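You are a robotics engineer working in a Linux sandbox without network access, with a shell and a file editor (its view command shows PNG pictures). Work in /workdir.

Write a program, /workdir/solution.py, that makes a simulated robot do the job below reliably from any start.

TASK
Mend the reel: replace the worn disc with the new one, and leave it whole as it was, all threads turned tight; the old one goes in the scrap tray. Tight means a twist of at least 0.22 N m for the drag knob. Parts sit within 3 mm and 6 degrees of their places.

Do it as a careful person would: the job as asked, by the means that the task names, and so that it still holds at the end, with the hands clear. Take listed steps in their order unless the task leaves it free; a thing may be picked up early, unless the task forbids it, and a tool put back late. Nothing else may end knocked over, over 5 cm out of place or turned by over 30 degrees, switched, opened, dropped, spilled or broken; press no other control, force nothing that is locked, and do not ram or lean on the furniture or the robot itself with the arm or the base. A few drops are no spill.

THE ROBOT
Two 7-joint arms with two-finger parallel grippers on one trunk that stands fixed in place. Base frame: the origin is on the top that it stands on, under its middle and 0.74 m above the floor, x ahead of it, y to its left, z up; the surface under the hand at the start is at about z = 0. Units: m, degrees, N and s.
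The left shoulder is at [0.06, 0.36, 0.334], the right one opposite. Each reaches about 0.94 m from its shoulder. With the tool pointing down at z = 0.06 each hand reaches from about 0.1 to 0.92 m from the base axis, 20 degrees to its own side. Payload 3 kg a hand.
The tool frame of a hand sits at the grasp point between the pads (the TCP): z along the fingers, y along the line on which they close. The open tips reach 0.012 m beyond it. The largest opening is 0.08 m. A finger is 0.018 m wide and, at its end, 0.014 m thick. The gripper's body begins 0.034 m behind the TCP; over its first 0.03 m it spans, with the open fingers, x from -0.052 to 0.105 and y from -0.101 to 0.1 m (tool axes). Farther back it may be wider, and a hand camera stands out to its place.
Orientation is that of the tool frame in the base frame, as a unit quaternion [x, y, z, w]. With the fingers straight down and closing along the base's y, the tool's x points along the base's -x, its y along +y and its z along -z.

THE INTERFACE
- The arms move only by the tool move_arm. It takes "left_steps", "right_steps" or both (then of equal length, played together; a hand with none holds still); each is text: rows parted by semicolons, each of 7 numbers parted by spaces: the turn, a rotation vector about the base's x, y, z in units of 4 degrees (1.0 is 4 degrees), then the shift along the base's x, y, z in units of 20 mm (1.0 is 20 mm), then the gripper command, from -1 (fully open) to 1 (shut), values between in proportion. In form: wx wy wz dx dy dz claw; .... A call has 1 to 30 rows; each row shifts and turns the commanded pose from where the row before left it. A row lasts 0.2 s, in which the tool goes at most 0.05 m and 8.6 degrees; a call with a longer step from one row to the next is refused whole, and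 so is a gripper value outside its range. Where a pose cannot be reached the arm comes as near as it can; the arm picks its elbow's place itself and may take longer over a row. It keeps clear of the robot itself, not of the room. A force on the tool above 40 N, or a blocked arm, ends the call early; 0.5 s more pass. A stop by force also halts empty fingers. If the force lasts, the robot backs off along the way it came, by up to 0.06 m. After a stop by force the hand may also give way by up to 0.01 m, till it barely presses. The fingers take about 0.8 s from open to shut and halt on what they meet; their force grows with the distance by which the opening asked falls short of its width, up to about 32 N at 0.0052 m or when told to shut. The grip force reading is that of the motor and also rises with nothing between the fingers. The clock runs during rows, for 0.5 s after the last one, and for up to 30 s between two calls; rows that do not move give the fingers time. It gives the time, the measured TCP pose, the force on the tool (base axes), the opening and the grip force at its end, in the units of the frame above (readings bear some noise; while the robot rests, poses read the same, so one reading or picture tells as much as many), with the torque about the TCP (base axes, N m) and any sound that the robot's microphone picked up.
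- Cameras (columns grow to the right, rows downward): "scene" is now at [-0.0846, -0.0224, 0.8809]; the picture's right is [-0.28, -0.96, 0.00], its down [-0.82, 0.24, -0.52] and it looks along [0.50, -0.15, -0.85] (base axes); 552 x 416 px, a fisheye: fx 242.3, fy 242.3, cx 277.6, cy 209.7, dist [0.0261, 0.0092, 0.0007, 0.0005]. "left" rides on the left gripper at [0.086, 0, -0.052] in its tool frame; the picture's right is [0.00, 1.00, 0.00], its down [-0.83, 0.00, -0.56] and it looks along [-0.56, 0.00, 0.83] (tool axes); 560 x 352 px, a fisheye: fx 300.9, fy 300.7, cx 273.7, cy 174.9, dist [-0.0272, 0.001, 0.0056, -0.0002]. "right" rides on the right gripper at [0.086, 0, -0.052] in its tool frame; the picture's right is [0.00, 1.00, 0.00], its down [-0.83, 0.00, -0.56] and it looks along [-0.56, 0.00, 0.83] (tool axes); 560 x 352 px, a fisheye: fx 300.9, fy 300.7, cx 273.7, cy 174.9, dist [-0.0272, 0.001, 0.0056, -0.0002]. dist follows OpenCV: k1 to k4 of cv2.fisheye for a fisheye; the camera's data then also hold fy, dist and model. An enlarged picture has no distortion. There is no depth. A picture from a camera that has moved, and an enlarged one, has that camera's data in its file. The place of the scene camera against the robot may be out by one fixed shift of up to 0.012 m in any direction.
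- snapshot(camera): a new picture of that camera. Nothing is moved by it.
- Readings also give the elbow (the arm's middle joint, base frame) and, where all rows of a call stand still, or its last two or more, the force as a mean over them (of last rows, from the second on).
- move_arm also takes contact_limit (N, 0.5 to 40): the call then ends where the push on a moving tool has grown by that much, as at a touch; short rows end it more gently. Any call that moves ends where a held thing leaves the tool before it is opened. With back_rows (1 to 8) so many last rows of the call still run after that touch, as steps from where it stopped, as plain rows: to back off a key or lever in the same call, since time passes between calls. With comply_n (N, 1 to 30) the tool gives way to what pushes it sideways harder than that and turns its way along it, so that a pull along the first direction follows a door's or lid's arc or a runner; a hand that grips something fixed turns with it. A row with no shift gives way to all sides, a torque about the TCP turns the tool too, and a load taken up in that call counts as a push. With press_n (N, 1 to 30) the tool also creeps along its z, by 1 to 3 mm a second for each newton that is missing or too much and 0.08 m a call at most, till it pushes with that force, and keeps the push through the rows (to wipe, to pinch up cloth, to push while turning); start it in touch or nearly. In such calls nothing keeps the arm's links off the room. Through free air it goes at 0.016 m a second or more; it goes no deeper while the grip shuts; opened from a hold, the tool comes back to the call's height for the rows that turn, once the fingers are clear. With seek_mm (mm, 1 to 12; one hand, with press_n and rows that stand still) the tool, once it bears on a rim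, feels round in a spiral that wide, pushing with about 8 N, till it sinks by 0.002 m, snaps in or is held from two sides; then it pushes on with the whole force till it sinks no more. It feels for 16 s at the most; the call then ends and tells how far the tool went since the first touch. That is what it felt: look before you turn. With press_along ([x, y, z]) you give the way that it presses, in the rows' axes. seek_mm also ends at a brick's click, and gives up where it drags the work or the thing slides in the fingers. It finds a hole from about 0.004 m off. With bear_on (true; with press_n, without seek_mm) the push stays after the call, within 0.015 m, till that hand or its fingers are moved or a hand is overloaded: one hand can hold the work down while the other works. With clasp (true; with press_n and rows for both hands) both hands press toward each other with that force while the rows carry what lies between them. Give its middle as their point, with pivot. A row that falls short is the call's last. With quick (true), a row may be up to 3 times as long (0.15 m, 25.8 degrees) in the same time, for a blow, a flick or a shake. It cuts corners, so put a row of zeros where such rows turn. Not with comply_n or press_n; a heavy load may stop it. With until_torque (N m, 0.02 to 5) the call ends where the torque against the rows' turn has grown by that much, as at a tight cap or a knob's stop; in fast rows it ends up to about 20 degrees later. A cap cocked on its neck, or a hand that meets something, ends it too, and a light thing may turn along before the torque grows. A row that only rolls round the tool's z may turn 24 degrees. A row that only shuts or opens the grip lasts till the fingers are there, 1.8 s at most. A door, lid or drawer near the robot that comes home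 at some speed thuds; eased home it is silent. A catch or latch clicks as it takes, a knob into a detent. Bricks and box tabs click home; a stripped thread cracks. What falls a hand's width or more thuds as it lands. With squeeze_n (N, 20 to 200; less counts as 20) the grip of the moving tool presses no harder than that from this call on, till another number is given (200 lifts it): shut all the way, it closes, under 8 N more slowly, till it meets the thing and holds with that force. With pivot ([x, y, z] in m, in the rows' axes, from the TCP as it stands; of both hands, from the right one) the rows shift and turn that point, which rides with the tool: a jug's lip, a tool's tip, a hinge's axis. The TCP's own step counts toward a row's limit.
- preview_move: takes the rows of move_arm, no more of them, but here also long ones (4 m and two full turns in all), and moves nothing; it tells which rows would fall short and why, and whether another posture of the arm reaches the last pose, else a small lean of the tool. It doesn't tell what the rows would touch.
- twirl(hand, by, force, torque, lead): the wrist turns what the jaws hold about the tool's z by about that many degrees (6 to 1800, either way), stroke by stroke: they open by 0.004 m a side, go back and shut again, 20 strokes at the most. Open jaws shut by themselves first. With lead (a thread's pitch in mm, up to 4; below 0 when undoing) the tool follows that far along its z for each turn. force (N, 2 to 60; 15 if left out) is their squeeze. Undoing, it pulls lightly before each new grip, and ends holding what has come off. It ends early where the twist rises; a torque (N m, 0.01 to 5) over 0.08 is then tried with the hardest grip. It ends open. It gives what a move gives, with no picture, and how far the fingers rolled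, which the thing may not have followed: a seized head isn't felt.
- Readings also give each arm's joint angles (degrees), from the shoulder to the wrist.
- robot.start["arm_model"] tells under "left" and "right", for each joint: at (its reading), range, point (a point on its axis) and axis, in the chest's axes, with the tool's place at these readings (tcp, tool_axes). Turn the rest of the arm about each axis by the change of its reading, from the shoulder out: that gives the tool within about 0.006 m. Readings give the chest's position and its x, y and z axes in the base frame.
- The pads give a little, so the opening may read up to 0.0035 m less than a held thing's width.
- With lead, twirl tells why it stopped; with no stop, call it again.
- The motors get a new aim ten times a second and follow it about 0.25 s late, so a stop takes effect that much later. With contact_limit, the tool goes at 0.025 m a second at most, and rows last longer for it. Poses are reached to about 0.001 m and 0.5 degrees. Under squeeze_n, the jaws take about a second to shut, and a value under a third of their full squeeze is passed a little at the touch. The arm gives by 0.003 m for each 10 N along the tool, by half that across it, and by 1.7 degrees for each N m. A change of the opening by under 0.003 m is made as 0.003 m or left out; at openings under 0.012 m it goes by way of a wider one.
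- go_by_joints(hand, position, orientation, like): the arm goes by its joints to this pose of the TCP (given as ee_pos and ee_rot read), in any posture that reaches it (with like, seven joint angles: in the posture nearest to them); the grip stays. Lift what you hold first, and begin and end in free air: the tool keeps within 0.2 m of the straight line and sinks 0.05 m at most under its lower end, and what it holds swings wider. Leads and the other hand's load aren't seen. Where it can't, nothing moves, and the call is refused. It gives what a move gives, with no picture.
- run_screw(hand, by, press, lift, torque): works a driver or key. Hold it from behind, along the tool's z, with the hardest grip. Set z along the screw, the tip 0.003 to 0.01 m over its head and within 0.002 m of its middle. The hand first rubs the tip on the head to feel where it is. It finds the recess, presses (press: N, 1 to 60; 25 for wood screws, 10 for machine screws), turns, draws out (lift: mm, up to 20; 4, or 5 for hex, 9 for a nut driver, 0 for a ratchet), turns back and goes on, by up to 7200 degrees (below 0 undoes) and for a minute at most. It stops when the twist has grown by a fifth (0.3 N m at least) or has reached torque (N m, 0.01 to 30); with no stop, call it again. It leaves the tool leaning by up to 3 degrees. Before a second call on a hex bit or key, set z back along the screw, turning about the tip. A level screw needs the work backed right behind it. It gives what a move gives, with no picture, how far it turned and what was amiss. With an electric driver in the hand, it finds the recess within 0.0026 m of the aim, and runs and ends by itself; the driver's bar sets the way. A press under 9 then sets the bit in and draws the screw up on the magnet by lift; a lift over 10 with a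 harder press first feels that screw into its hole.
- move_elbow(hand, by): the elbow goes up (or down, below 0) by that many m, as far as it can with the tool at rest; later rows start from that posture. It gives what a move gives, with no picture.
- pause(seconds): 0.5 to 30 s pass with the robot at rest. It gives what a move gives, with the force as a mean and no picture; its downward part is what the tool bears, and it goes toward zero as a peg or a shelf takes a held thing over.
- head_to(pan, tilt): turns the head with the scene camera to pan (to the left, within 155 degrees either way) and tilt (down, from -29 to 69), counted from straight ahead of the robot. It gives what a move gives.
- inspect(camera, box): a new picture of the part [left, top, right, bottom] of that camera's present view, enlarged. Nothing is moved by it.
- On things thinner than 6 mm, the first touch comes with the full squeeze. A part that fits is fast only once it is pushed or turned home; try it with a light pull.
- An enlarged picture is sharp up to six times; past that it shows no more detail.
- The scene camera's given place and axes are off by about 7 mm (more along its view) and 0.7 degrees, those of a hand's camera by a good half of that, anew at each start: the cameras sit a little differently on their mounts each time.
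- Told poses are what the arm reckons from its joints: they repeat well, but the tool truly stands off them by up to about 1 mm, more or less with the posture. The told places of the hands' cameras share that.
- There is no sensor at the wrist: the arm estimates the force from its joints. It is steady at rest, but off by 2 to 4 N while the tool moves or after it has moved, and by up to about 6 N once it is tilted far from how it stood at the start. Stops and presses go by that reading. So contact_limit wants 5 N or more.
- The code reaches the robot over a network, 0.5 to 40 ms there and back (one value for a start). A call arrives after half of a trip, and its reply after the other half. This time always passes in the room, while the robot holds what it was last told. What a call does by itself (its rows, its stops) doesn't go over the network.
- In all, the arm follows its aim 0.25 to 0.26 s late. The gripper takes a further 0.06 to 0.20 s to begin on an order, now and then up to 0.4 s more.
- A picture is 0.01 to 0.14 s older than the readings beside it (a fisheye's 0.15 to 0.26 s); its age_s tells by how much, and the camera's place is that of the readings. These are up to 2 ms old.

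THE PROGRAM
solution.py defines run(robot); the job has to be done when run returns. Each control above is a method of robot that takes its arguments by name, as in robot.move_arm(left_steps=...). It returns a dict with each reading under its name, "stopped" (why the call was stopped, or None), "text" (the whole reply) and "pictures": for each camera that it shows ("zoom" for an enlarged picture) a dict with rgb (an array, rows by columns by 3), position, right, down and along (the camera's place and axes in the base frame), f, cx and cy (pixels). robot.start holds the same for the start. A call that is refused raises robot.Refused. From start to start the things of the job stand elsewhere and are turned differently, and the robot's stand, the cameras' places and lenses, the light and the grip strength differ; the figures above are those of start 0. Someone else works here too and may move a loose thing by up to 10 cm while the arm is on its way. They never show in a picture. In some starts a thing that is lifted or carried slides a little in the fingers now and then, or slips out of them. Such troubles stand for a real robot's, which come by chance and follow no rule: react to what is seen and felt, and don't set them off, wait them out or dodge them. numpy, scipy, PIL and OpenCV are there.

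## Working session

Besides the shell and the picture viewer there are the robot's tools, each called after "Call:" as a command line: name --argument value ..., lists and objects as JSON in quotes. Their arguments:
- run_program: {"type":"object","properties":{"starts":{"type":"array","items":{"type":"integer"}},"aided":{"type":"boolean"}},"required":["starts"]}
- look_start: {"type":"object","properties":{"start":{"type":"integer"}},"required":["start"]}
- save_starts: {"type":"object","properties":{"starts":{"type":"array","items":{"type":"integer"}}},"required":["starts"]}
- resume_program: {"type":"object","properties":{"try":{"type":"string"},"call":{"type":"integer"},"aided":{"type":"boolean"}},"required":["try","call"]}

Start 0 reads:
time_s: 0.0
left_ee_pos: [0.5567, -0.0251, 0.3804]
left_ee_rot: [0.0, 1.0, 0.0, 0.0]
left_ft_force: [0.1, 0.1, 0.1]
left_ft_torque: [0.01, 0.02, 0.01]
left_opening: 0.08
left_gripper_force: 0.1
left_joint angles: [33.0, 12.7, 5.3, 94.9, -1.2, 72.4, 38.6]
left_elbow: [0.181, 0.272, 0.624]
right_ee_pos: [0.389, -0.5532, 0.3805]
right_ee_rot: [-0.001, 1.0, 0.0, 0.0]
right_ft_force: [0.0, 0.0, 0.0]
right_ft_torque: [0.0, -0.01, 0.01]
right_opening: 0.08
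right_gripper_force: 0.0
right_joint angles: [-27.2, -31.6, -2.8, 142.3, -1.6, 69.3, -29.1]
right_elbow: [-0.0259, -0.3201, 0.6461]
chest position: [0.0, -0.0001, 0.3339]
chest axes: [[1.0, 0.0004, 0.0], [-0.0004, 1.0, 0.0], [0.0, 0.0, 1.0]]
head pan, tilt: [-16.6, 58.7]
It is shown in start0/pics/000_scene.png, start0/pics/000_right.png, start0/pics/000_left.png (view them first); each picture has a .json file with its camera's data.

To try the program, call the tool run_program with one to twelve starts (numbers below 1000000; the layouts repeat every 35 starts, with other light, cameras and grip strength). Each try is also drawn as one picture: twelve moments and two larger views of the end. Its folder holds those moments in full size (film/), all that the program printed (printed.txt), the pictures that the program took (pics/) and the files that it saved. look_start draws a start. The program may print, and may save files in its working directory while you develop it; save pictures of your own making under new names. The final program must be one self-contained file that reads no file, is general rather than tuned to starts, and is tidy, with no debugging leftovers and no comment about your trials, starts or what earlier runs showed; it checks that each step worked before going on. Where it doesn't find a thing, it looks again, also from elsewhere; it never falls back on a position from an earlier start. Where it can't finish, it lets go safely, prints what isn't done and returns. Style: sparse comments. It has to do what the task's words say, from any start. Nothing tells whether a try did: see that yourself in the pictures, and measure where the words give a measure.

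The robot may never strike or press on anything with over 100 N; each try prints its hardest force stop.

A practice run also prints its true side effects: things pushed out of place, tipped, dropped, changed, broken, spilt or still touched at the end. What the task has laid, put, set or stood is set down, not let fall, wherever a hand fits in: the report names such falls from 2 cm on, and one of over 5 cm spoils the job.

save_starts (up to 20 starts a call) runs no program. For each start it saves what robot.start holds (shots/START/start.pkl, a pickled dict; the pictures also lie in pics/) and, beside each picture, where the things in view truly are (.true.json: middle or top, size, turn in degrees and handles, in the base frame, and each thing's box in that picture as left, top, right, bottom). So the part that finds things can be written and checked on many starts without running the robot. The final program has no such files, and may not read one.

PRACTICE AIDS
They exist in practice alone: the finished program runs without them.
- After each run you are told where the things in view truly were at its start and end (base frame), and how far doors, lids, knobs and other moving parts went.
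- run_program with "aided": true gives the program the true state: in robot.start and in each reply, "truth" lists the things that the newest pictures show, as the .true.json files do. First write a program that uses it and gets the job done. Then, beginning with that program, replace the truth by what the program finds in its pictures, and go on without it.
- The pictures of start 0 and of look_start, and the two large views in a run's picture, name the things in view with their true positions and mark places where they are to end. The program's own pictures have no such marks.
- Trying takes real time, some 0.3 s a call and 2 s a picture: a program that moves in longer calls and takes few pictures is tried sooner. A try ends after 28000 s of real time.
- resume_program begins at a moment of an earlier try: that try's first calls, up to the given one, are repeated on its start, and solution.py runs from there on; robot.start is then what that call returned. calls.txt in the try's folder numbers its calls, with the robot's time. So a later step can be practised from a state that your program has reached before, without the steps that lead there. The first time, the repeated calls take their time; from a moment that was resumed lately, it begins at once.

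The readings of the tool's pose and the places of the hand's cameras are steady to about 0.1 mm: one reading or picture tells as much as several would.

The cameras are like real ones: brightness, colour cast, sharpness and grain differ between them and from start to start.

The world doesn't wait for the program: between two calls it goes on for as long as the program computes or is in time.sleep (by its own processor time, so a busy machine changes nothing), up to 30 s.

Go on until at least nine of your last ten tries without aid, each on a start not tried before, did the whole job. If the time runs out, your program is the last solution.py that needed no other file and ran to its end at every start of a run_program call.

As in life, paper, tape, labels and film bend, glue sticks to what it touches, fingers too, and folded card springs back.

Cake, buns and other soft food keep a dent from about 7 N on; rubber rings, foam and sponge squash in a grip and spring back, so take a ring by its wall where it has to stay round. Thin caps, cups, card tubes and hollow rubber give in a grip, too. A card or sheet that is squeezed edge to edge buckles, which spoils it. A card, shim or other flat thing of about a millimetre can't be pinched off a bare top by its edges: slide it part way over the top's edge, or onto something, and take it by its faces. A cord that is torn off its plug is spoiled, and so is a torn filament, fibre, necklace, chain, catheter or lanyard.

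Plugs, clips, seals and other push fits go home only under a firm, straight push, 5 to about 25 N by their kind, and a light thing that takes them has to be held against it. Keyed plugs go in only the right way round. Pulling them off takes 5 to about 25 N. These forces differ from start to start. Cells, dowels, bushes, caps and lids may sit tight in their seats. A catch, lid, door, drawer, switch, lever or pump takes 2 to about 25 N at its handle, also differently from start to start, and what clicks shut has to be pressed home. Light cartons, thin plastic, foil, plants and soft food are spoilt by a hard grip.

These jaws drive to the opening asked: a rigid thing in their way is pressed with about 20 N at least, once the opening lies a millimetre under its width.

```bash
cd /workdir; ls -laR . | head -50; cat start0/pics/*.json; nproc; python3 -V
```

```text
.:
total 16
drwxr-xr-x  4 agent agent 4096 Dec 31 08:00 .
drwxr-xr-x 22 root  root  4096 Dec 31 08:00 ..
drwxr-xr-x  2 agent agent 4096 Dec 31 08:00 pics
drwxr-xr-x  3 agent agent 4096 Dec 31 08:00 start0

./pics:
total 8
drwxr-xr-x 2 agent agent 4096 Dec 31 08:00 .
drwxr-xr-x 4 agent agent 4096 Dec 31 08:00 ..

./start0:
total 12
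drwxr-xr-x 3 agent agent 4096 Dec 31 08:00 .
drwxr-xr-x 4 agent agent 4096 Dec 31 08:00 ..
drwxr-xr-x 2 agent agent 4096 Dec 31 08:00 pics

./start0/pics:
total 956
drwxr-xr-x 2 agent agent   4096 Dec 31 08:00 .
drwxr-xr-x 3 agent agent   4096 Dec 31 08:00 ..
-rw-r--r-- 1 agent agent    270 Jan  1  1970 000_left.json
-rw-r--r-- 1 agent agent 298728 Jan  1  1970 000_left.png
-rw-r--r-- 1 agent agent    271 Jan  1  1970 000_right.json
-rw-r--r-- 1 agent agent 277942 Jan  1  1970 000_right.png
-rw-r--r-- 1 agent agent    274 Jan  1  1970 000_scene.json
-rw-r--r-- 1 agent agent 379639 Jan  1  1970 000_scene.png
{"position": [0.47, -0.0245, 0.4327], "right": [-0.0006, 1.0, 0.0001], "down": [0.8273, 0.0004, 0.5617], "along": [0.5617, 0.0004, -0.8273], "f": 300.9, "cx": 273.7, "cy": 174.9, "fy": 300.7, "dist": [-0.0272, 0.001, 0.0056, -0.0002], "model": "fisheye", "age_s": 0.235}{"position": [0.3034, -0.5539, 0.4332], "right": [-0.0012, 1.0, 0.0004], "down": [0.8277, 0.0008, 0.5612], "along": [0.5612, 0.001, -0.8277], "f": 300.9, "cx": 273.7, "cy": 174.9, "fy": 300.7, "dist": [-0.0272, 0.001, 0.0056, -0.0002], "model": "fisheye", "age_s": 0.221}{"position": [-0.0846, -0.0224, 0.8809], "right": [-0.2846, -0.9587, 0.0], "down": [-0.8188, 0.2431, -0.5201], "along": [0.4986, -0.148, -0.8541], "f": 242.3, "cx": 277.6, "cy": 209.7, "fy": 242.3, "dist": [0.0261, 0.0092, 0.0007, 0.0005], "model": "fisheye", "age_s": 0.16}2
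Python 3.13.15
```

View /workdir/start0/pics/000_scene.png

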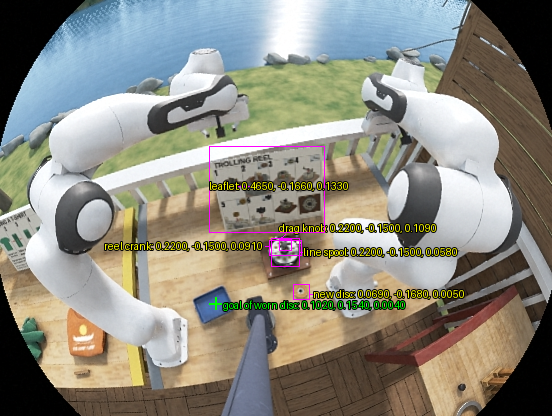

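View /workdir/start0/pics/000_right.png

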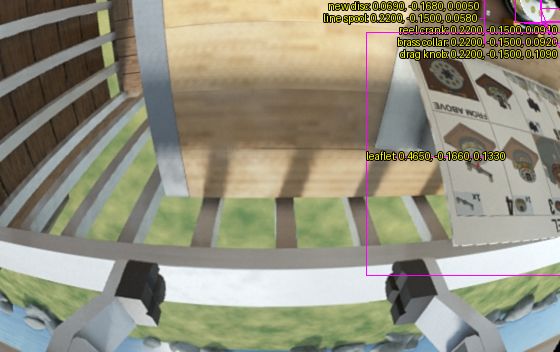

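View /workdir/start0/pics/000_left.png

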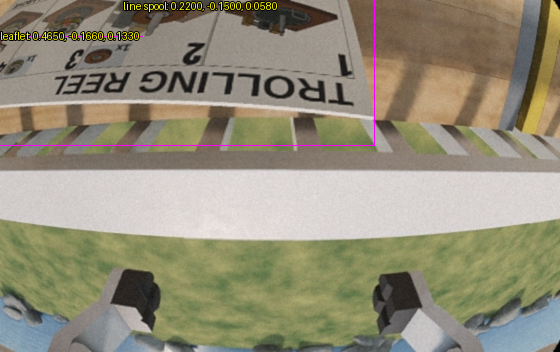

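Call:
save_starts --starts '[0,1,2,3,4,5,6,7,8,9,10,11,12,13,14,15,16,17,18,19]'

```text
shots/0: start.pkl, pics/000_scene.true.json, pics/000_right.true.json, pics/000_left.true.json
shots/1: start.pkl, pics/000_scene.true.json, pics/000_right.true.json, pics/000_left.true.json
shots/2: start.pkl, pics/000_scene.true.json, pics/000_right.true.json, pics/000_left.true.json
shots/3: start.pkl, pics/000_scene.true.json, pics/000_right.true.json, pics/000_left.true.json
shots/4: start.pkl, pics/000_scene.true.json, pics/000_right.true.json, pics/000_left.true.json
shots/5: start.pkl, pics/000_scene.true.json, pics/000_right.true.json, pics/000_left.true.json
shots/6: start.pkl, pics/000_scene.true.json, pics/000_right.true.json, pics/000_left.true.json
shots/7: start.pkl, pics/000_scene.true.json, pics/000_right.true.json, pics/000_left.true.json
shots/8: start.pkl, pics/000_scene.true.json, pics/000_right.true.json, pics/000_left.true.json
shots/9: start.pkl, pics/000_scene.true.json, pics/000_right.true.json, pics/000_left.true.json
shots/10: start.pkl, pics/000_scene.true.json, pics/000_right.true.json, pics/000_left.true.json
shots/11: start.pkl, pics/000_scene.true.json, pics/000_right.true.json, pics/000_left.true.json
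shots/12: start.pkl, pics/000_scene.true.json, pics/000_right.true.json, pics/000_left.true.json
shots/13: start.pkl, pics/000_scene.true.json, pics/000_right.true.json, pics/000_left.true.json
shots/14: start.pkl, pics/000_scene.true.json, pics/000_right.true.json, pics/000_left.true.json
shots/15: start.pkl, pics/000_scene.true.json, pics/000_right.true.json, pics/000_left.true.json
shots/16: start.pkl, pics/000_scene.true.json, pics/000_right.true.json, pics/000_left.true.json
shots/17: start.pkl, pics/000_scene.true.json, pics/000_right.true.json, pics/000_left.true.json
shots/18: start.pkl, pics/000_scene.true.json, pics/000_right.true.json, pics/000_left.true.json
shots/19: start.pkl, pics/000_scene.true.json, pics/000_right.true.json, pics/000_left.true.json
```

```bash
cd /workdir; cat > solution.py <<'E'
import pickle
def run(robot):
    print({k:v for k,v in robot.start.items() if k!='pictures'})
    r=robot.inspect(camera='scene',box=[205,140,330,235])
    print({k:v for k,v in r.items() if k!='pictures'})
    print({k:(v if k!='rgb' else v.shape) for k,v in r['pictures']['zoom'].items()})
    r=robot.inspect(camera='scene',box=[250,225,330,305])
    r=robot.inspect(camera='scene',box=[205,140,275,195])
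    r=robot.inspect(camera='scene',box=[260,140,330,195])
    r=robot.inspect(camera='scene',box=[205,180,275,235])
    r=robot.inspect(camera='scene',box=[260,180,330,235])
E
```

```text
(no output)
```

Call:
run_program --starts '[0]' --aided true

```text
start 0: the program ran to its end; ended at 0 s after 6 calls; force stops 0; side effects: none; picture: runs/002_start0/film.png
truly, at the start (base frame, m): new disc middle [0.069, -0.168, 0.005], turned -173.0 degrees; line spool middle [0.22, -0.15, 0.058], turned -90.0 degrees; reel crank middle [0.22, -0.15, 0.091], turned -90.0 degrees; brass collar middle [0.22, -0.15, 0.092], turned -90.0 degrees; drag knob middle [0.22, -0.15, 0.109], turned -90.0 degrees; scrap top [0.102, 0.154, 0.004], turned -78.0 degrees; leaflet middle [0.465, -0.166, 0.133], turned -95.0 degrees
truly, at the end (base frame, m): new disc middle [0.069, -0.168, 0.005], turned -173.0 degrees; line spool middle [0.22, -0.15, 0.058], turned -90.0 degrees; reel crank middle [0.22, -0.15, 0.091], turned -90.0 degrees; brass collar middle [0.22, -0.15, 0.092], turned -90.0 degrees; drag knob middle [0.22, -0.15, 0.109], turned -90.0 degrees; scrap top [0.102, 0.154, 0.004], turned -78.0 degrees; leaflet middle [0.465, -0.166, 0.133], turned -95.0 degrees
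296, 0.2532], [0.4879, 0.0296, 0.2532], [0.5567, -0.0253, 0.1462]], 'axis': [[0.0, 0.0, -1.0], [0.5446, 0.8387, 0.0], [-0.1841, 0.1196, -0.9756], [0.6185, 0.7855, -0.0205], [-0.7453, 0.5947, 0.3014], [0.6237, 0.7817, -0.0003], [0.0, 0.0004, 1.0]], 'slides': [False, False, False, False, False, False, False], 'tcp': [0.5567, -0.0253, 0.0462], 'tool_axes': [[-1.0, 0.0, 0.0], [0.0, 1.0, -0.0004], [0.0, -0.0004, -1.0]]}, 'right': {'at': [-27.25, -31.57, -2.78, 142.29, -1.58, 69.25, -29.09], 'range': [[-164.0, 164.0], [-99.0, 99.0], [-164.0, 164.0], [6.0, 174.0], [-164.0, 164.0], [-33.0, 179.0], [-209.0, 119.0]], 'point': [[0.06, -0.36, 0.0], [0.06, -0.36, 0.0], [-0.0871, -0.2843, 0.2693], [-0.0265, -0.32, 0.3124], [0.3118, -0.5106, 0.2535], [0.3118, -0.5106, 0.2535], [0.3887, -0.5533, 0.1465]], 'axis': [[0.0, 0.0, 1.0], [0.4579, 0.889, 0.0], [-0.4654, 0.2397, 0.852], [0.494, 0.8691, 0.0254], [0.8174, -0.4543, -0.3543], [0.4857, 0.8742, -0.0004], [-0.0003, -0.0003, -1.0]], 'slides': [False, False, False, False, False, False, False], 'tcp': [0.3887, -0.5534, 0.0465], 'tool_axes': [[-1.0, -0.0005, 0.0003], [-0.0005, 1.0, -0.0003], [-0.0003, -0.0003, -1.0]]}}}
{'stopped': None, 'text': '4.21 times; it has an f, cx and cy of its own', '4.21 times; it has an f, cx and cy of its own': '', 'truth': [{'name': 'new disc', 'centre': [0.069, -0.168, 0.005], 'size': [0.054, 0.054, 0.01], 'yaw': -173.0, 'tilt': 0, 'foot_top_z': [0.0, 0.01]}, {'name': 'line spool', 'centre': [0.22, -0.15, 0.058], 'size': [0.102, 0.099, 0.04], 'yaw': -90.0, 'tilt': 0, 'foot_top_z': [0.038, 0.078]}, {'name': 'reel crank', 'centre': [0.22, -0.15, 0.091], 'size': [0.117, 0.025, 0.026], 'yaw': -90.0, 'tilt': 0, 'foot_top_z': [0.078, 0.104]}, {'name': 'brass collar', 'centre': [0.22, -0.15, 0.092], 'size': [0.021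, 0.021, 0.011], 'yaw': -90.0, 'tilt': 0, 'foot_top_z': [0.087, 0.098]}, {'name': 'drag knob', 'centre': [0.22, -0.15, 0.109], 'size': [0.042, 0.04, 0.023], 'yaw': -90.0, 'tilt': 0, 'foot_top_z': [0.098, 0.121]}, {'name': 'scrap', 'top': [0.102, 0.154, 0.004], 'size': [0.124, 0.094], 'yaw': -78.0}, {'name': 'leaflet', 'centre': [0.465, -0.166, 0.133], 'size': [0.42, 0.193, 0.265], 'yaw': -95.0, 'tilt': 0, 'foot_top_z': [0.0, 0.265]}]}
{'position': array([-0.0846, -0.0224,  0.8809]), 'right': array([-0.2848, -0.9586,  0.    ]), 'down': array([-0.8187,  0.2432, -0.5201]), 'along': array([ 0.4986, -0.1481, -0.8541]), 'f': 1018.9, 'cx': 322.4, 'cy': 375.7, 'age_s': 0.157, 'rgb': (552, 552, 3)}
```

```bash
cd /workdir; ls -R runs | head -50; cat runs/002_start0/printed.txt | head -c 6000; cat runs/002_start0/calls.txt
```

```text
runs:
002_start0

runs/002_start0:
calls.txt
film
film.png
pics
printed.txt
solution.py

runs/002_start0/film:
00_0s.png
01_0s.png
02_0s.png
03_0s.png
04_0s.png
05_0s.png
06_0s.png
07_0s.png
08_0s.png
09_0s.png
10_0s.png
11_0s.png

runs/002_start0/pics:
000_left.json
000_left.png
000_right.json
000_right.png
000_scene.json
000_scene.png
001_zoom.json
001_zoom.png
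002_zoom.json
002_zoom.png
003_zoom.json
003_zoom.png
004_zoom.json
004_zoom.png
005_zoom.json
005_zoom.png
006_zoom.json
006_zoom.png
{'stopped': None, 'text': 'time_s: 0.0\nleft_ee_pos: [0.5567, -0.0251, 0.3804]\nleft_ee_rot: [0.0, 1.0, 0.0, 0.0]\nleft_ft_force: [0.1, 0.1, 0.1]\nleft_ft_torque: [0.01, 0.02, 0.01]\nleft_opening: 0.08\nleft_gripper_force: 0.1\nleft_joint angles: [33.0, 12.7, 5.3, 94.9, -1.2, 72.4, 38.6]\nleft_elbow: [0.181, 0.272, 0.624]\nright_ee_pos: [0.389, -0.5532, 0.3805]\nright_ee_rot: [-0.001, 1.0, 0.0, 0.0]\nright_ft_force: [0.0, 0.0, 0.0]\nright_ft_torque: [0.0, -0.01, 0.01]\nright_opening: 0.08\nright_gripper_force: 0.0\nright_joint angles: [-27.2, -31.6, -2.8, 142.3, -1.6, 69.3, -29.1]\nright_elbow: [-0.0259, -0.3201, 0.6461]\nchest position: [0.0, -0.0001, 0.3339]\nchest axes: [[1.0, 0.0004, 0.0], [-0.0004, 1.0, 0.0], [0.0, 0.0, 1.0]]\nhead pan, tilt: [-16.6, 58.7]', 'time_s': 0.0, 'left_ee_pos': [0.5567, -0.0251, 0.3804], 'left_ee_rot': [0.0, 1.0, 0.0, 0.0], 'left_ft_force': [0.1, 0.1, 0.1], 'left_ft_torque': [0.01, 0.02, 0.01], 'left_opening': 0.08, 'left_gripper_force': 0.1, 'left_joint angles': [33.0, 12.7, 5.3, 94.9, -1.2, 72.4, 38.6], 'left_elbow': [0.181, 0.272, 0.624], 'right_ee_pos': [0.389, -0.5532, 0.3805], 'right_ee_rot': [-0.001, 1.0, 0.0, 0.0], 'right_ft_force': [0.0, 0.0, 0.0], 'right_ft_torque': [0.0, -0.01, 0.01], 'right_opening': 0.08, 'right_gripper_force': 0.0, 'right_joint angles': [-27.2, -31.6, -2.8, 142.3, -1.6, 69.3, -29.1], 'right_elbow': [-0.0259, -0.3201, 0.6461], 'chest position': [0.0, -0.0001, 0.3339], 'chest axes': [[1.0, 0.0004, 0.0], [-0.0004, 1.0, 0.0], [0.0, 0.0, 1.0]], 'head pan, tilt': [-16.6, 58.7], 'truth': [{'name': 'new disc', 'centre': [0.069, -0.168, 0.005], 'size': [0.054, 0.054, 0.01], 'yaw': -173.0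, 'tilt': 0, 'foot_top_z': [0.0, 0.01]}, {'name': 'line spool', 'centre': [0.22, -0.15, 0.058], 'size': [0.102, 0.099, 0.04], 'yaw': -90.0, 'tilt': 0, 'foot_top_z': [0.038, 0.078]}, {'name': 'reel crank', 'centre': [0.22, -0.15, 0.091], 'size': [0.117, 0.025, 0.026], 'yaw': -90.0, 'tilt': 0, 'foot_top_z': [0.078, 0.104]}, {'name': 'brass collar', 'centre': [0.22, -0.15, 0.092], 'size': [0.021, 0.021, 0.011], 'yaw': -90.0, 'tilt': 0, 'foot_top_z': [0.087, 0.098]}, {'name': 'drag knob', 'centre': [0.22, -0.15, 0.109], 'size': [0.042, 0.04, 0.023], 'yaw': -90.0, 'tilt': 0, 'foot_top_z': [0.098, 0.121]}, {'name': 'scrap', 'top': [0.102, 0.154, 0.004], 'size': [0.124, 0.094], 'yaw': -78.0}, {'name': 'leaflet', 'centre': [0.465, -0.166, 0.133], 'size': [0.42, 0.193, 0.265], 'yaw': -95.0, 'tilt': 0, 'foot_top_z': [0.0, 0.265]}], 'arm_model': {'left': {'at': [33.0, 12.68, 5.35, 94.92, -1.21, 72.45, 38.59], 'range': [[-164.0, 164.0], [-99.0, 99.0], [-164.0, 164.0], [6.0, 174.0], [-164.0, 164.0], [-33.0, 179.0], [-209.0, 119.0]], 'point': [[0.06, 0.36, 0.0], [0.06, 0.36, 0.0], [0.1182, 0.3222, 0.3083], [0.1812, 0.2721, 0.2903], [0.4879, 0.0296, 0.2532], [0.4879, 0.0296, 0.2532], [0.5567, -0.0253, 0.1462]], 'axis': [[0.0, 0.0, -1.0], [0.5446, 0.8387, 0.0], [-0.1841, 0.1196, -0.9756], [0.6185, 0.7855, -0.0205], [-0.7453, 0.5947, 0.3014], [0.6237, 0.7817, -0.0003], [0.0, 0.0004, 1.0]], 'slides': [False, False, False, False, False, False, False], 'tcp': [0.5567, -0.0253, 0.0462], 'tool_axes': [[-1.0, 0.0, 0.0], [0.0, 1.0, -0.0004], [0.0, -0.0004, -1.0]]}, 'right': {'at': [-27.25, -31.57, -2.78, 142.29, -1.58, 69.25, -29.09], 'range': [[-164.0, 164.0], [-99.0, 99.0], [-164.0, 164.0], [6.0, 174.0], [-164.0, 164.0], [-33.0, 179.0], [-209.0, 119.0]], 'point': [[0.06, -0.36, 0.0], [0.06, -0.36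, 0.0], [-0.0871, -0.2843, 0.2693], [-0.0265, -0.32, 0.3124], [0.3118, -0.5106, 0.2535], [0.3118, -0.5106, 0.2535], [0.3887, -0.5533, 0.1465]], 'axis': [[0.0, 0.0, 1.0], [0.4579, 0.889, 0.0], [-0.4654, 0.2397, 0.852], [0.494, 0.8691, 0.0254], [0.8174, -0.4543, -0.3543], [0.4857, 0.8742, -0.0004], [-0.0003, -0.0003, -1.0]], 'slides': [False, False, False, False, False, False, False], 'tcp': [0.3887, -0.5534, 0.0465], 'tool_axes': [[-1.0, -0.0005, 0.0003], [-0.0005, 1.0, -0.0003], [-0.0003, -0.0003, -1.0]]}}}
{'stopped': None, 'text': '4.21 times; it has an f, cx and cy of its own', '4.21 times; it has an f, cx and cy of its own': '', 'truth': [{'name': 'new disc', 'centre': [0.069, -0.168, 0.005], 'size': [0.054, 0.054, 0.01], 'yaw': -173.0, 'tilt': 0, 'foot_top_z': [0.0, 0.01]}, {'name': 'line spool', 'centre': [0.22, -0.15, 0.058], 'size': [0.102, 0.099, 0.04], 'yaw': -90.0, 'tilt': 0, 'foot_top_z': [0.038, 0.078]}, {'name': 'reel crank', 'centre': [0.22, -0.15, 0.091], 'size': [0.117, 0.025, 0.026], 'yaw': -90.0, 'tilt': 0, 'foot_top_z': [0.078, 0.104]}, {'name': 'brass collar', 'centre': [0.22, -0.15, 0.092], 'size': [0.021, 0.021, 0.011], 'yaw': -90.0, 'tilt': 0, 'foot_top_z': [0.087, 0.098]}, {'name': 'drag knob', 'centre': [0.22, -0.15, 0.109], 'size': [0.042, 0.04, 0.023], 'yaw': -90.0, 'tilt': 0, 'foot_top_z': [0.098, 0.121]}, {'name': 'scrap', 'top': [0.102, 0.154, 0.004], 'size': [0.124, 0.094], 'yaw': -78.0}, {'name': 'leaflet', 'centre': [0.465, -0.166, 0.133], 'size': [0.42, 0.193, 0.265], 'yaw': -95.0, 'tilt': 0, 'foot_top_z': [0.0, 0.265]}]}
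{'position': array([-0.0846, -0.0224,  0.8809]), 'right': array([-0.2848, -0.9586,  0.    ]), 'down': array([-0.8187,  0.2432, -0.5201]), 'along': array([ 0.4986, -0.1481, -0.8541]), 'f': 1018.9, 'cx': 322.4, 'cy': 375.7, 'age_s': 0.157, 'rgb': (552, 552, 3)}
1 0.0 s inspect
2 0.1 s inspect
3 0.1 s inspect
4 0.1 s inspect
5 0.2 s inspect
6 0.2 s inspect
```

View /workdir/runs/002_start0/film.png

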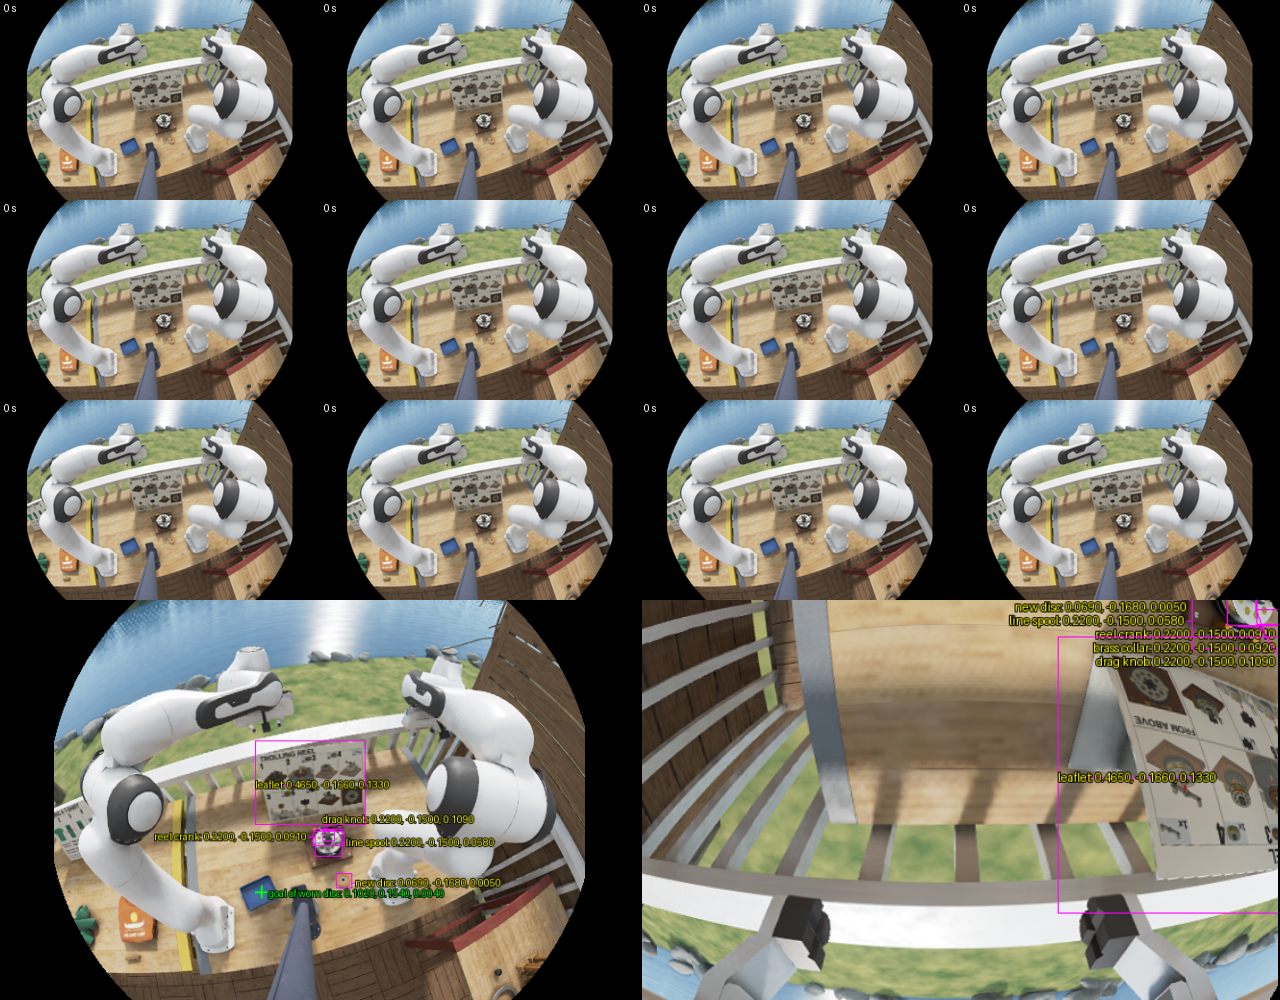

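```bash
cd /workdir; mkdir -p tmp; cat > mont.py <<'E'
import sys
from PIL import Image, ImageDraw
def mont(files,out,cols=3,scale=1.0,label=True):
    ims=[Image.open(f).convert('RGB') if isinstance(f,str) else Image.fromarray(f) for f in files]
    ims=[i.resize((int(i.width*scale),int(i.height*scale)),Image.LANCZOS) for i in ims]
    w=max(i.width for i in ims);h=max(i.height for i in ims)
    rows=(len(ims)+cols-1)//cols
    M=Image.new('RGB',(w*cols,h*rows))
    for k,i in enumerate(ims):
        M.paste(i,(w*(k%cols),h*(k//cols)))
        if label and isinstance(files[k],str):
            ImageDraw.Draw(M).text((w*(k%cols)+3,h*(k//cols)+3),files[k].replace('runs/','').replace('pics/','').replace('.png',''),fill=(255,255,0))
    M.save(out)
if __name__=='__main__':
    mont(sys.argv[4:],sys.argv[1],int(sys.argv[2]),float(sys.argv[3]))
E
python3 mont.py tmp/m.png 3 1 runs/002_start0/pics/00[1-6]_zoom.png
```

```text
(no output)
```

View /workdir/tmp/m.png

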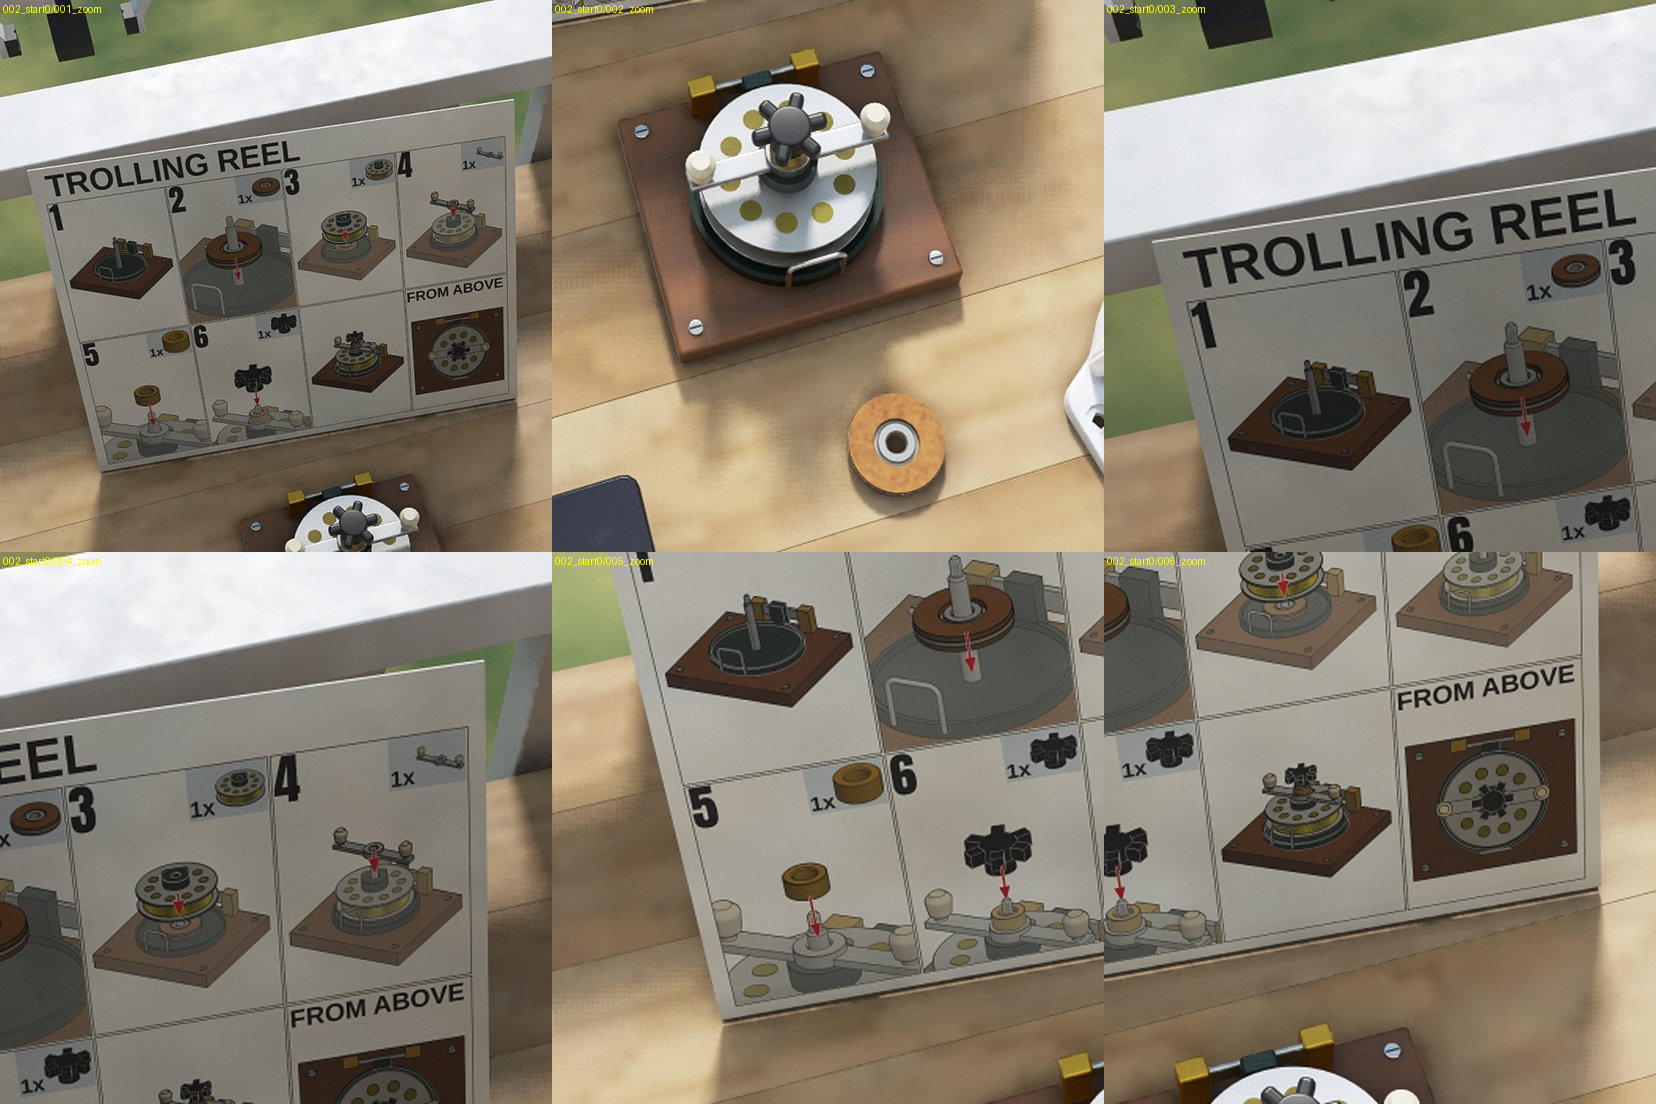

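```bash
cd /workdir; cat shots/1/pics/000_scene.true.json; python3 - <<'E'
import json,pickle
for s in range(20):
    T={}
    for c in ['scene','left','right']:
        t=json.load(open(f'shots/{s}/pics/000_{c}.true.json'))
        if isinstance(t,dict): t=t.get('things',t)
        for o in t: T.setdefault(o['name'],o)
    st=pickle.load(open(f'shots/{s}/start.pkl','rb'))
    print('START',s,st['left_ee_pos'],st['right_ee_pos'],st['head pan, tilt'],st['pictures']['scene']['position'],st['chest position'])
    for n,o in T.items(): print('   ',n,o.get('centre',o.get('top')),o['size'],o['yaw'])
E
python3 mont.py tmp/m.png 4 0.9 $(for i in $(seq 0 11); do echo shots/$i/pics/000_scene.png; done)
```

```text
{"time_s": 0.0, "things": [{"name": "new disc", "centre": [0.301, -0.385, 0.005], "size": [0.054, 0.054, 0.01], "yaw": 143.0, "tilt": 0, "foot_top_z": [0.0, 0.01], "box": [371, 292, 385, 307]}, {"name": "line spool", "centre": [0.32, -0.2, 0.058], "size": [0.102, 0.099, 0.04], "yaw": -90.0, "tilt": 0, "foot_top_z": [0.038, 0.078], "box": [321, 278, 349, 306]}, {"name": "reel crank", "centre": [0.32, -0.2, 0.091], "size": [0.117, 0.025, 0.026], "yaw": -90.0, "tilt": 0, "foot_top_z": [0.078, 0.104], "box": [321, 283, 353, 292]}, {"name": "brass collar", "centre": [0.32, -0.2, 0.092], "size": [0.021, 0.021, 0.011], "yaw": -90.0, "tilt": 0, "foot_top_z": [0.087, 0.098]}, {"name": "drag knob", "centre": [0.32, -0.2, 0.109], "size": [0.042, 0.04, 0.023], "yaw": -90.0, "tilt": 0, "foot_top_z": [0.098, 0.121], "box": [333, 279, 345, 290]}, {"name": "scrap", "top": [0.214, -0.006, 0.004], "size": [0.124, 0.094], "yaw": -91.0}, {"name": "leaflet", "centre": [0.579, -0.105, 0.133], "size": [0.42, 0.193, 0.265], "yaw": -95.0, "tilt": 0, "foot_top_z": [0.0, 0.265], "box": [257, 188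, 366, 268]}]}START 0 [0.5567, -0.0251, 0.3804] [0.389, -0.5532, 0.3805] [-16.6, 58.7] [-0.0846 -0.0224  0.8809] [0.0, -0.0001, 0.3339]
    new disc [0.069, -0.168, 0.005] [0.054, 0.054, 0.01] -173.0
    line spool [0.22, -0.15, 0.058] [0.102, 0.099, 0.04] -90.0
    reel crank [0.22, -0.15, 0.091] [0.117, 0.025, 0.026] -90.0
    brass collar [0.22, -0.15, 0.092] [0.021, 0.021, 0.011] -90.0
    drag knob [0.22, -0.15, 0.109] [0.042, 0.04, 0.023] -90.0
    scrap [0.102, 0.154, 0.004] [0.124, 0.094] -78.0
    leaflet [0.465, -0.166, 0.133] [0.42, 0.193, 0.265] -95.0
START 1 [0.521, -0.0464, 0.3811] [0.4427, -0.4701, 0.4011] [2.9, 45.1] [-0.0647  0.0048  0.9016] [0.0001, 0.0, 0.3341]
    new disc [0.301, -0.385, 0.005] [0.054, 0.054, 0.01] 143.0
    line spool [0.32, -0.2, 0.058] [0.102, 0.099, 0.04] -90.0
    reel crank [0.32, -0.2, 0.091] [0.117, 0.025, 0.026] -90.0
    brass collar [0.32, -0.2, 0.092] [0.021, 0.021, 0.011] -90.0
    drag knob [0.32, -0.2, 0.109] [0.042, 0.04, 0.023] -90.0
    scrap [0.214, -0.006, 0.004] [0.124, 0.094] -91.0
    leaflet [0.579, -0.105, 0.133] [0.42, 0.193, 0.265] -95.0
START 2 [0.4851, 0.01, 0.3352] [0.4516, -0.4101, 0.3113] [16.0, 49.5] [-0.073   0.0249  0.8945] [-0.0001, -0.0, 0.3338]
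    new disc [0.462, -0.243, 0.005] [0.054, 0.054, 0.01] 115.0
    line spool [0.297, -0.127, 0.058] [0.102, 0.099, 0.04] -45.0
    reel crank [0.297, -0.127, 0.091] [0.117, 0.025, 0.026] -45.0
    brass collar [0.297, -0.127, 0.092] [0.021, 0.021, 0.011] -45.0
    drag knob [0.297, -0.127, 0.109] [0.042, 0.04, 0.023] -45.0
    scrap [0.144, 0.111, 0.004] [0.124, 0.094] -49.0
    leaflet [0.5, -0.01, 0.133] [0.42, 0.193, 0.265] -38.0
START 3 [0.4847, 0.0239, 0.3951] [0.4352, -0.5114, 0.3363] [26.8, 68.8] [-0.1036  0.0285  0.8684] [-0.0, 0.0001, 0.3341]
    new disc [0.263, -0.276, 0.005] [0.054, 0.054, 0.01] 101.0
    line spool [0.22, -0.1, 0.058] [0.102, 0.099, 0.04] -90.0
    reel crank [0.22, -0.1, 0.091] [0.117, 0.025, 0.026] -90.0
    brass collar [0.22, -0.1, 0.092] [0.021, 0.021, 0.011] -90.0
    drag knob [0.22, -0.1, 0.109] [0.042, 0.04, 0.023] -90.0
    scrap [0.133, 0.118, 0.004] [0.124, 0.094] -85.0
    leaflet [0.434, -0.16, 0.133] [0.42, 0.193, 0.265] -93.0
START 4 [0.5567, 0.0564, 0.3083] [0.4712, -0.3514, 0.3856] [-29.7, 68.8] [-0.1051 -0.0313  0.8683] [-0.0002, -0.0, 0.334]
    new disc [0.246, -0.245, 0.005] [0.054, 0.054, 0.01] 45.0
    line spool [0.17, -0.05, 0.058] [0.102, 0.099, 0.04] -90.0
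    reel crank [0.17, -0.05, 0.091] [0.117, 0.025, 0.026] -90.0
    brass collar [0.17, -0.05, 0.092] [0.021, 0.021, 0.011] -90.0
    drag knob [0.17, -0.05, 0.109] [0.042, 0.04, 0.023] -90.0
    scrap [0.063, 0.164, 0.004] [0.124, 0.094] -65.0
    leaflet [0.439, -0.113, 0.133] [0.42, 0.193, 0.265] -98.0
START 5 [0.5981, 0.2042, 0.3125] [0.4781, -0.3474, 0.37] [-10.7, 68.8] [-0.0979 -0.0118  0.8684] [-0.0, 0.0, 0.3341]
    new disc [0.342, -0.146, 0.005] [0.054, 0.054, 0.01] -17.0
    line spool [0.226, -0.057, 0.058] [0.102, 0.099, 0.04] -45.0
    reel crank [0.226, -0.057, 0.091] [0.117, 0.025, 0.026] -45.0
    brass collar [0.226, -0.057, 0.092] [0.021, 0.021, 0.011] -45.0
    drag knob [0.226, -0.057, 0.109] [0.042, 0.04, 0.023] -45.0
    scrap [0.108, 0.183, 0.004] [0.124, 0.094] -46.0
    leaflet [0.485, 0.072, 0.133] [0.42, 0.193, 0.265] -44.0
START 6 [0.6183, 0.0846, 0.299] [0.4533, -0.3461, 0.3651] [-7.6, 59.5] [-0.0832 -0.0103  0.8798] [-0.0, 0.0001, 0.3341]
    new disc [0.242, -0.196, 0.005] [0.054, 0.054, 0.01] 130.0
    line spool [0.27, -0.05, 0.058] [0.102, 0.099, 0.04] -90.0
    reel crank [0.27, -0.05, 0.091] [0.117, 0.025, 0.026] -90.0
    brass collar [0.27, -0.05, 0.092] [0.021, 0.021, 0.011] -90.0
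    drag knob [0.27, -0.05, 0.109] [0.042, 0.04, 0.023] -90.0
    scrap [0.129, 0.121, 0.004] [0.124, 0.094] -128.0
    leaflet [0.508, -0.026, 0.133] [0.42, 0.193, 0.265] -98.0
START 7 [0.4839, -0.0326, 0.3757] [0.4056, -0.3847, 0.3648] [-10.7, 68.8] [-0.0979 -0.0117  0.8684] [-0.0002, 0.0002, 0.334]
    new disc [0.039, -0.213, 0.005] [0.054, 0.054, 0.01] -21.0
    line spool [0.22, -0.1, 0.058] [0.102, 0.099, 0.04] -90.0
    reel crank [0.22, -0.1, 0.091] [0.117, 0.025, 0.026] -90.0
    brass collar [0.22, -0.1, 0.092] [0.021, 0.021, 0.011] -90.0
    drag knob [0.22, -0.1, 0.109] [0.042, 0.04, 0.023] -90.0
    scrap [0.079, 0.172, 0.004] [0.124, 0.094] -111.0
    leaflet [0.499, -0.191, 0.133] [0.42, 0.193, 0.265] -82.0
START 8 [0.5578, -0.0493, 0.3091] [0.4133, -0.5129, 0.3656] [1.0, 68.8] [-0.0968  0.0011  0.8684] [0.0001, 0.0, 0.334]
    new disc [0.267, -0.296, 0.005] [0.054, 0.054, 0.01] -72.0
    line spool [0.297, -0.127, 0.058] [0.102, 0.099, 0.04] -45.0
    reel crank [0.297, -0.127, 0.091] [0.117, 0.025, 0.026] -45.0
    brass collar [0.297, -0.127, 0.092] [0.021, 0.021, 0.011] -45.0
    drag knob [0.297, -0.127, 0.109] [0.042, 0.04, 0.023] -45.0
    scrap [0.103, 0.065, 0.004] [0.124, 0.094] -40.0
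    leaflet [0.378, 0.13, 0.133] [0.42, 0.193, 0.265] -47.0
START 9 [0.52, -0.0299, 0.3402] [0.3977, -0.5471, 0.4061] [10.1, 68.8] [-0.0978  0.0111  0.8684] [0.0001, 0.0002, 0.3342]
    new disc [0.302, -0.419, 0.005] [0.054, 0.054, 0.01] 123.0
    line spool [0.27, -0.15, 0.058] [0.102, 0.099, 0.04] -90.0
    reel crank [0.27, -0.15, 0.091] [0.117, 0.025, 0.026] -90.0
    brass collar [0.27, -0.15, 0.092] [0.021, 0.021, 0.011] -90.0
    drag knob [0.27, -0.15, 0.109] [0.042, 0.04, 0.023] -90.0
    scrap [0.242, 0.05, 0.004] [0.124, 0.094] -97.0
    leaflet [0.514, -0.28, 0.133] [0.42, 0.193, 0.265] -93.0
    scrap tray [0.242, 0.05, 0.011] [0.13, 0.1, 0.022] -97.0
START 10 [0.5546, 0.0783, 0.3489] [0.5737, -0.374, 0.3282] [13.1, 68.8] [-0.0985  0.0143  0.8684] [-0.0001, -0.0001, 0.3339]
    new disc [0.319, -0.186, 0.005] [0.054, 0.054, 0.01] 179.0
    line spool [0.226, -0.057, 0.058] [0.102, 0.099, 0.04] -45.0
    reel crank [0.226, -0.057, 0.091] [0.117, 0.025, 0.026] -45.0
    drag knob [0.226, -0.057, 0.109] [0.042, 0.04, 0.023] -45.0
    scrap [0.024, 0.165, 0.004] [0.124, 0.094] -76.0
    leaflet [0.413, 0.13, 0.133] [0.42, 0.193, 0.265] -46.0
START 11 [0.5878, -0.0436, 0.3949] [0.3503, -0.4606, 0.3629] [-48.3, 68.8] [-0.1179 -0.0472  0.8684] [-0.0, -0.0, 0.3341]
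    new disc [0.364, -0.214, 0.005] [0.054, 0.054, 0.01] 151.0
    line spool [0.226, -0.127, 0.058] [0.102, 0.099, 0.04] -45.0
    reel crank [0.226, -0.127, 0.091] [0.117, 0.025, 0.026] -45.0
    brass collar [0.226, -0.127, 0.092] [0.021, 0.021, 0.011] -45.0
    drag knob [0.226, -0.127, 0.109] [0.042, 0.04, 0.023] -45.0
    scrap [0.133, 0.045, 0.004] [0.124, 0.094] -61.0
    leaflet [0.366, 0.104, 0.133] [0.42, 0.193, 0.265] -50.0
START 12 [0.4837, 0.0416, 0.3965] [0.4369, -0.3814, 0.3437] [-25.5, 63.8] [-0.0958 -0.0307  0.8743] [0.0001, -0.0001, 0.3339]
    new disc [0.232, -0.284, 0.005] [0.054, 0.054, 0.01] -54.0
    line spool [0.22, -0.1, 0.058] [0.102, 0.099, 0.04] -90.0
    reel crank [0.22, -0.1, 0.091] [0.117, 0.025, 0.026] -90.0
    brass collar [0.22, -0.1, 0.092] [0.021, 0.021, 0.011] -90.0
    drag knob [0.22, -0.1, 0.109] [0.042, 0.04, 0.023] -90.0
    scrap [0.108, 0.152, 0.004] [0.124, 0.094] -60.0
    leaflet [0.487, 0.009, 0.133] [0.42, 0.193, 0.265] -95.0
START 13 [0.5582, -0.039, 0.3058] [0.3209, -0.4931, 0.392] [-30.0, 50.7] [-0.0829 -0.0446  0.8925] [-0.0001, -0.0003, 0.3339]
    new disc [0.273, -0.346, 0.005] [0.054, 0.054, 0.01] -172.0
    line spool [0.32, -0.2, 0.058] [0.102, 0.099, 0.04] -90.0
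    reel crank [0.32, -0.2, 0.091] [0.117, 0.025, 0.026] -90.0
    brass collar [0.32, -0.2, 0.092] [0.021, 0.021, 0.011] -90.0
    drag knob [0.32, -0.2, 0.109] [0.042, 0.04, 0.023] -90.0
    scrap [0.264, 0.033, 0.004] [0.124, 0.094] -81.0
    leaflet [0.562, -0.218, 0.133] [0.42, 0.193, 0.265] -102.0
    scrap tray [0.264, 0.033, 0.011] [0.13, 0.1, 0.022] -81.0
START 14 [0.5138, 0.042, 0.3437] [0.4648, -0.4825, 0.3015] [-8.1, 68.8] [-0.0974 -0.0089  0.8684] [0.0001, 0.0001, 0.3341]
    new disc [0.342, -0.276, 0.005] [0.054, 0.054, 0.01] 162.0
    line spool [0.297, -0.127, 0.058] [0.102, 0.099, 0.04] -45.0
    reel crank [0.297, -0.127, 0.091] [0.117, 0.025, 0.026] -45.0
    brass collar [0.297, -0.127, 0.092] [0.021, 0.021, 0.011] -45.0
    drag knob [0.297, -0.127, 0.109] [0.042, 0.04, 0.023] -45.0
    scrap [0.105, 0.095, 0.004] [0.124, 0.094] -30.0
    leaflet [0.487, 0.063, 0.133] [0.42, 0.193, 0.265] -44.0
START 15 [0.4845, -0.0215, 0.3691] [0.4553, -0.4944, 0.3165] [22.8, 62.4] [-0.0926  0.0284  0.8759] [0.0, -0.0001, 0.334]
    new disc [0.291, -0.336, 0.005] [0.054, 0.054, 0.01] 58.0
    line spool [0.297, -0.127, 0.058] [0.102, 0.099, 0.04] -45.0
    reel crank [0.297, -0.127, 0.091] [0.117, 0.025, 0.026] -45.0
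    brass collar [0.297, -0.127, 0.092] [0.021, 0.021, 0.011] -45.0
    drag knob [0.297, -0.127, 0.109] [0.042, 0.04, 0.023] -45.0
    scrap [0.113, 0.152, 0.004] [0.124, 0.094] -30.0
    leaflet [0.46, 0.108, 0.133] [0.42, 0.193, 0.265] -54.0
START 16 [0.5276, 0.0887, 0.3877] [0.4655, -0.2795, 0.3801] [10.8, 63.6] [-0.0898  0.0134  0.8744] [0.0, -0.0001, 0.3341]
    new disc [0.356, -0.165, 0.005] [0.054, 0.054, 0.01] -72.0
    line spool [0.226, -0.057, 0.058] [0.102, 0.099, 0.04] -45.0
    reel crank [0.226, -0.057, 0.091] [0.117, 0.025, 0.026] -45.0
    brass collar [0.226, -0.057, 0.092] [0.021, 0.021, 0.011] -45.0
    drag knob [0.226, -0.057, 0.109] [0.042, 0.04, 0.023] -45.0
    scrap [0.074, 0.165, 0.004] [0.124, 0.094] -20.0
    leaflet [0.424, 0.134, 0.133] [0.42, 0.193, 0.265] -48.0
START 17 [0.5486, 0.1741, 0.3507] [0.4869, -0.2474, 0.3412] [27.5, 64.9] [-0.0985  0.0319  0.8728] [-0.0001, -0.0002, 0.3338]
    new disc [0.39, -0.141, 0.005] [0.054, 0.054, 0.01] -154.0
    line spool [0.226, -0.057, 0.058] [0.102, 0.099, 0.04] -45.0
    reel crank [0.226, -0.057, 0.091] [0.117, 0.025, 0.026] -45.0
    brass collar [0.226, -0.057, 0.092] [0.021, 0.021, 0.011] -45.0
    drag knob [0.226, -0.057, 0.109] [0.042, 0.04, 0.023] -45.0
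    scrap [0.005, 0.197, 0.004] [0.124, 0.094] -9.0
    leaflet [0.407, 0.137, 0.133] [0.42, 0.193, 0.265] -34.0
START 18 [0.4842, -0.0281, 0.3587] [0.4509, -0.4805, 0.3761] [-32.1, 45.0] [-0.0791 -0.0508  0.9017] [-0.0001, 0.0, 0.3339]
    new disc [0.149, -0.209, 0.005] [0.054, 0.054, 0.01] 154.0
    line spool [0.32, -0.2, 0.058] [0.102, 0.099, 0.04] -90.0
    reel crank [0.32, -0.2, 0.091] [0.117, 0.025, 0.026] -90.0
    brass collar [0.32, -0.2, 0.092] [0.021, 0.021, 0.011] -90.0
    drag knob [0.32, -0.2, 0.109] [0.042, 0.04, 0.023] -90.0
    scrap [0.278, -0.021, 0.004] [0.124, 0.094] -96.0
    leaflet [0.539, -0.187, 0.133] [0.42, 0.193, 0.265] -94.0
    scrap tray [0.278, -0.021, 0.011] [0.13, 0.1, 0.022] -96.0
START 19 [0.4849, -0.0201, 0.3805] [0.4322, -0.4656, 0.3596] [-24.0, 68.8] [-0.1023 -0.0258  0.8683] [-0.0, 0.0002, 0.3339]
    new disc [0.288, -0.399, 0.005] [0.054, 0.054, 0.01] 5.0
    line spool [0.17, -0.15, 0.058] [0.102, 0.099, 0.04] -90.0
    reel crank [0.17, -0.15, 0.091] [0.117, 0.025, 0.026] -90.0
    brass collar [0.17, -0.15, 0.092] [0.021, 0.021, 0.011] -90.0
    drag knob [0.17, -0.15, 0.109] [0.042, 0.04, 0.023] -90.0
    scrap [0.149, 0.125, 0.004] [0.124, 0.094] -58.0
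    leaflet [0.46, -0.066, 0.133] [0.42, 0.193, 0.265] -89.0
```

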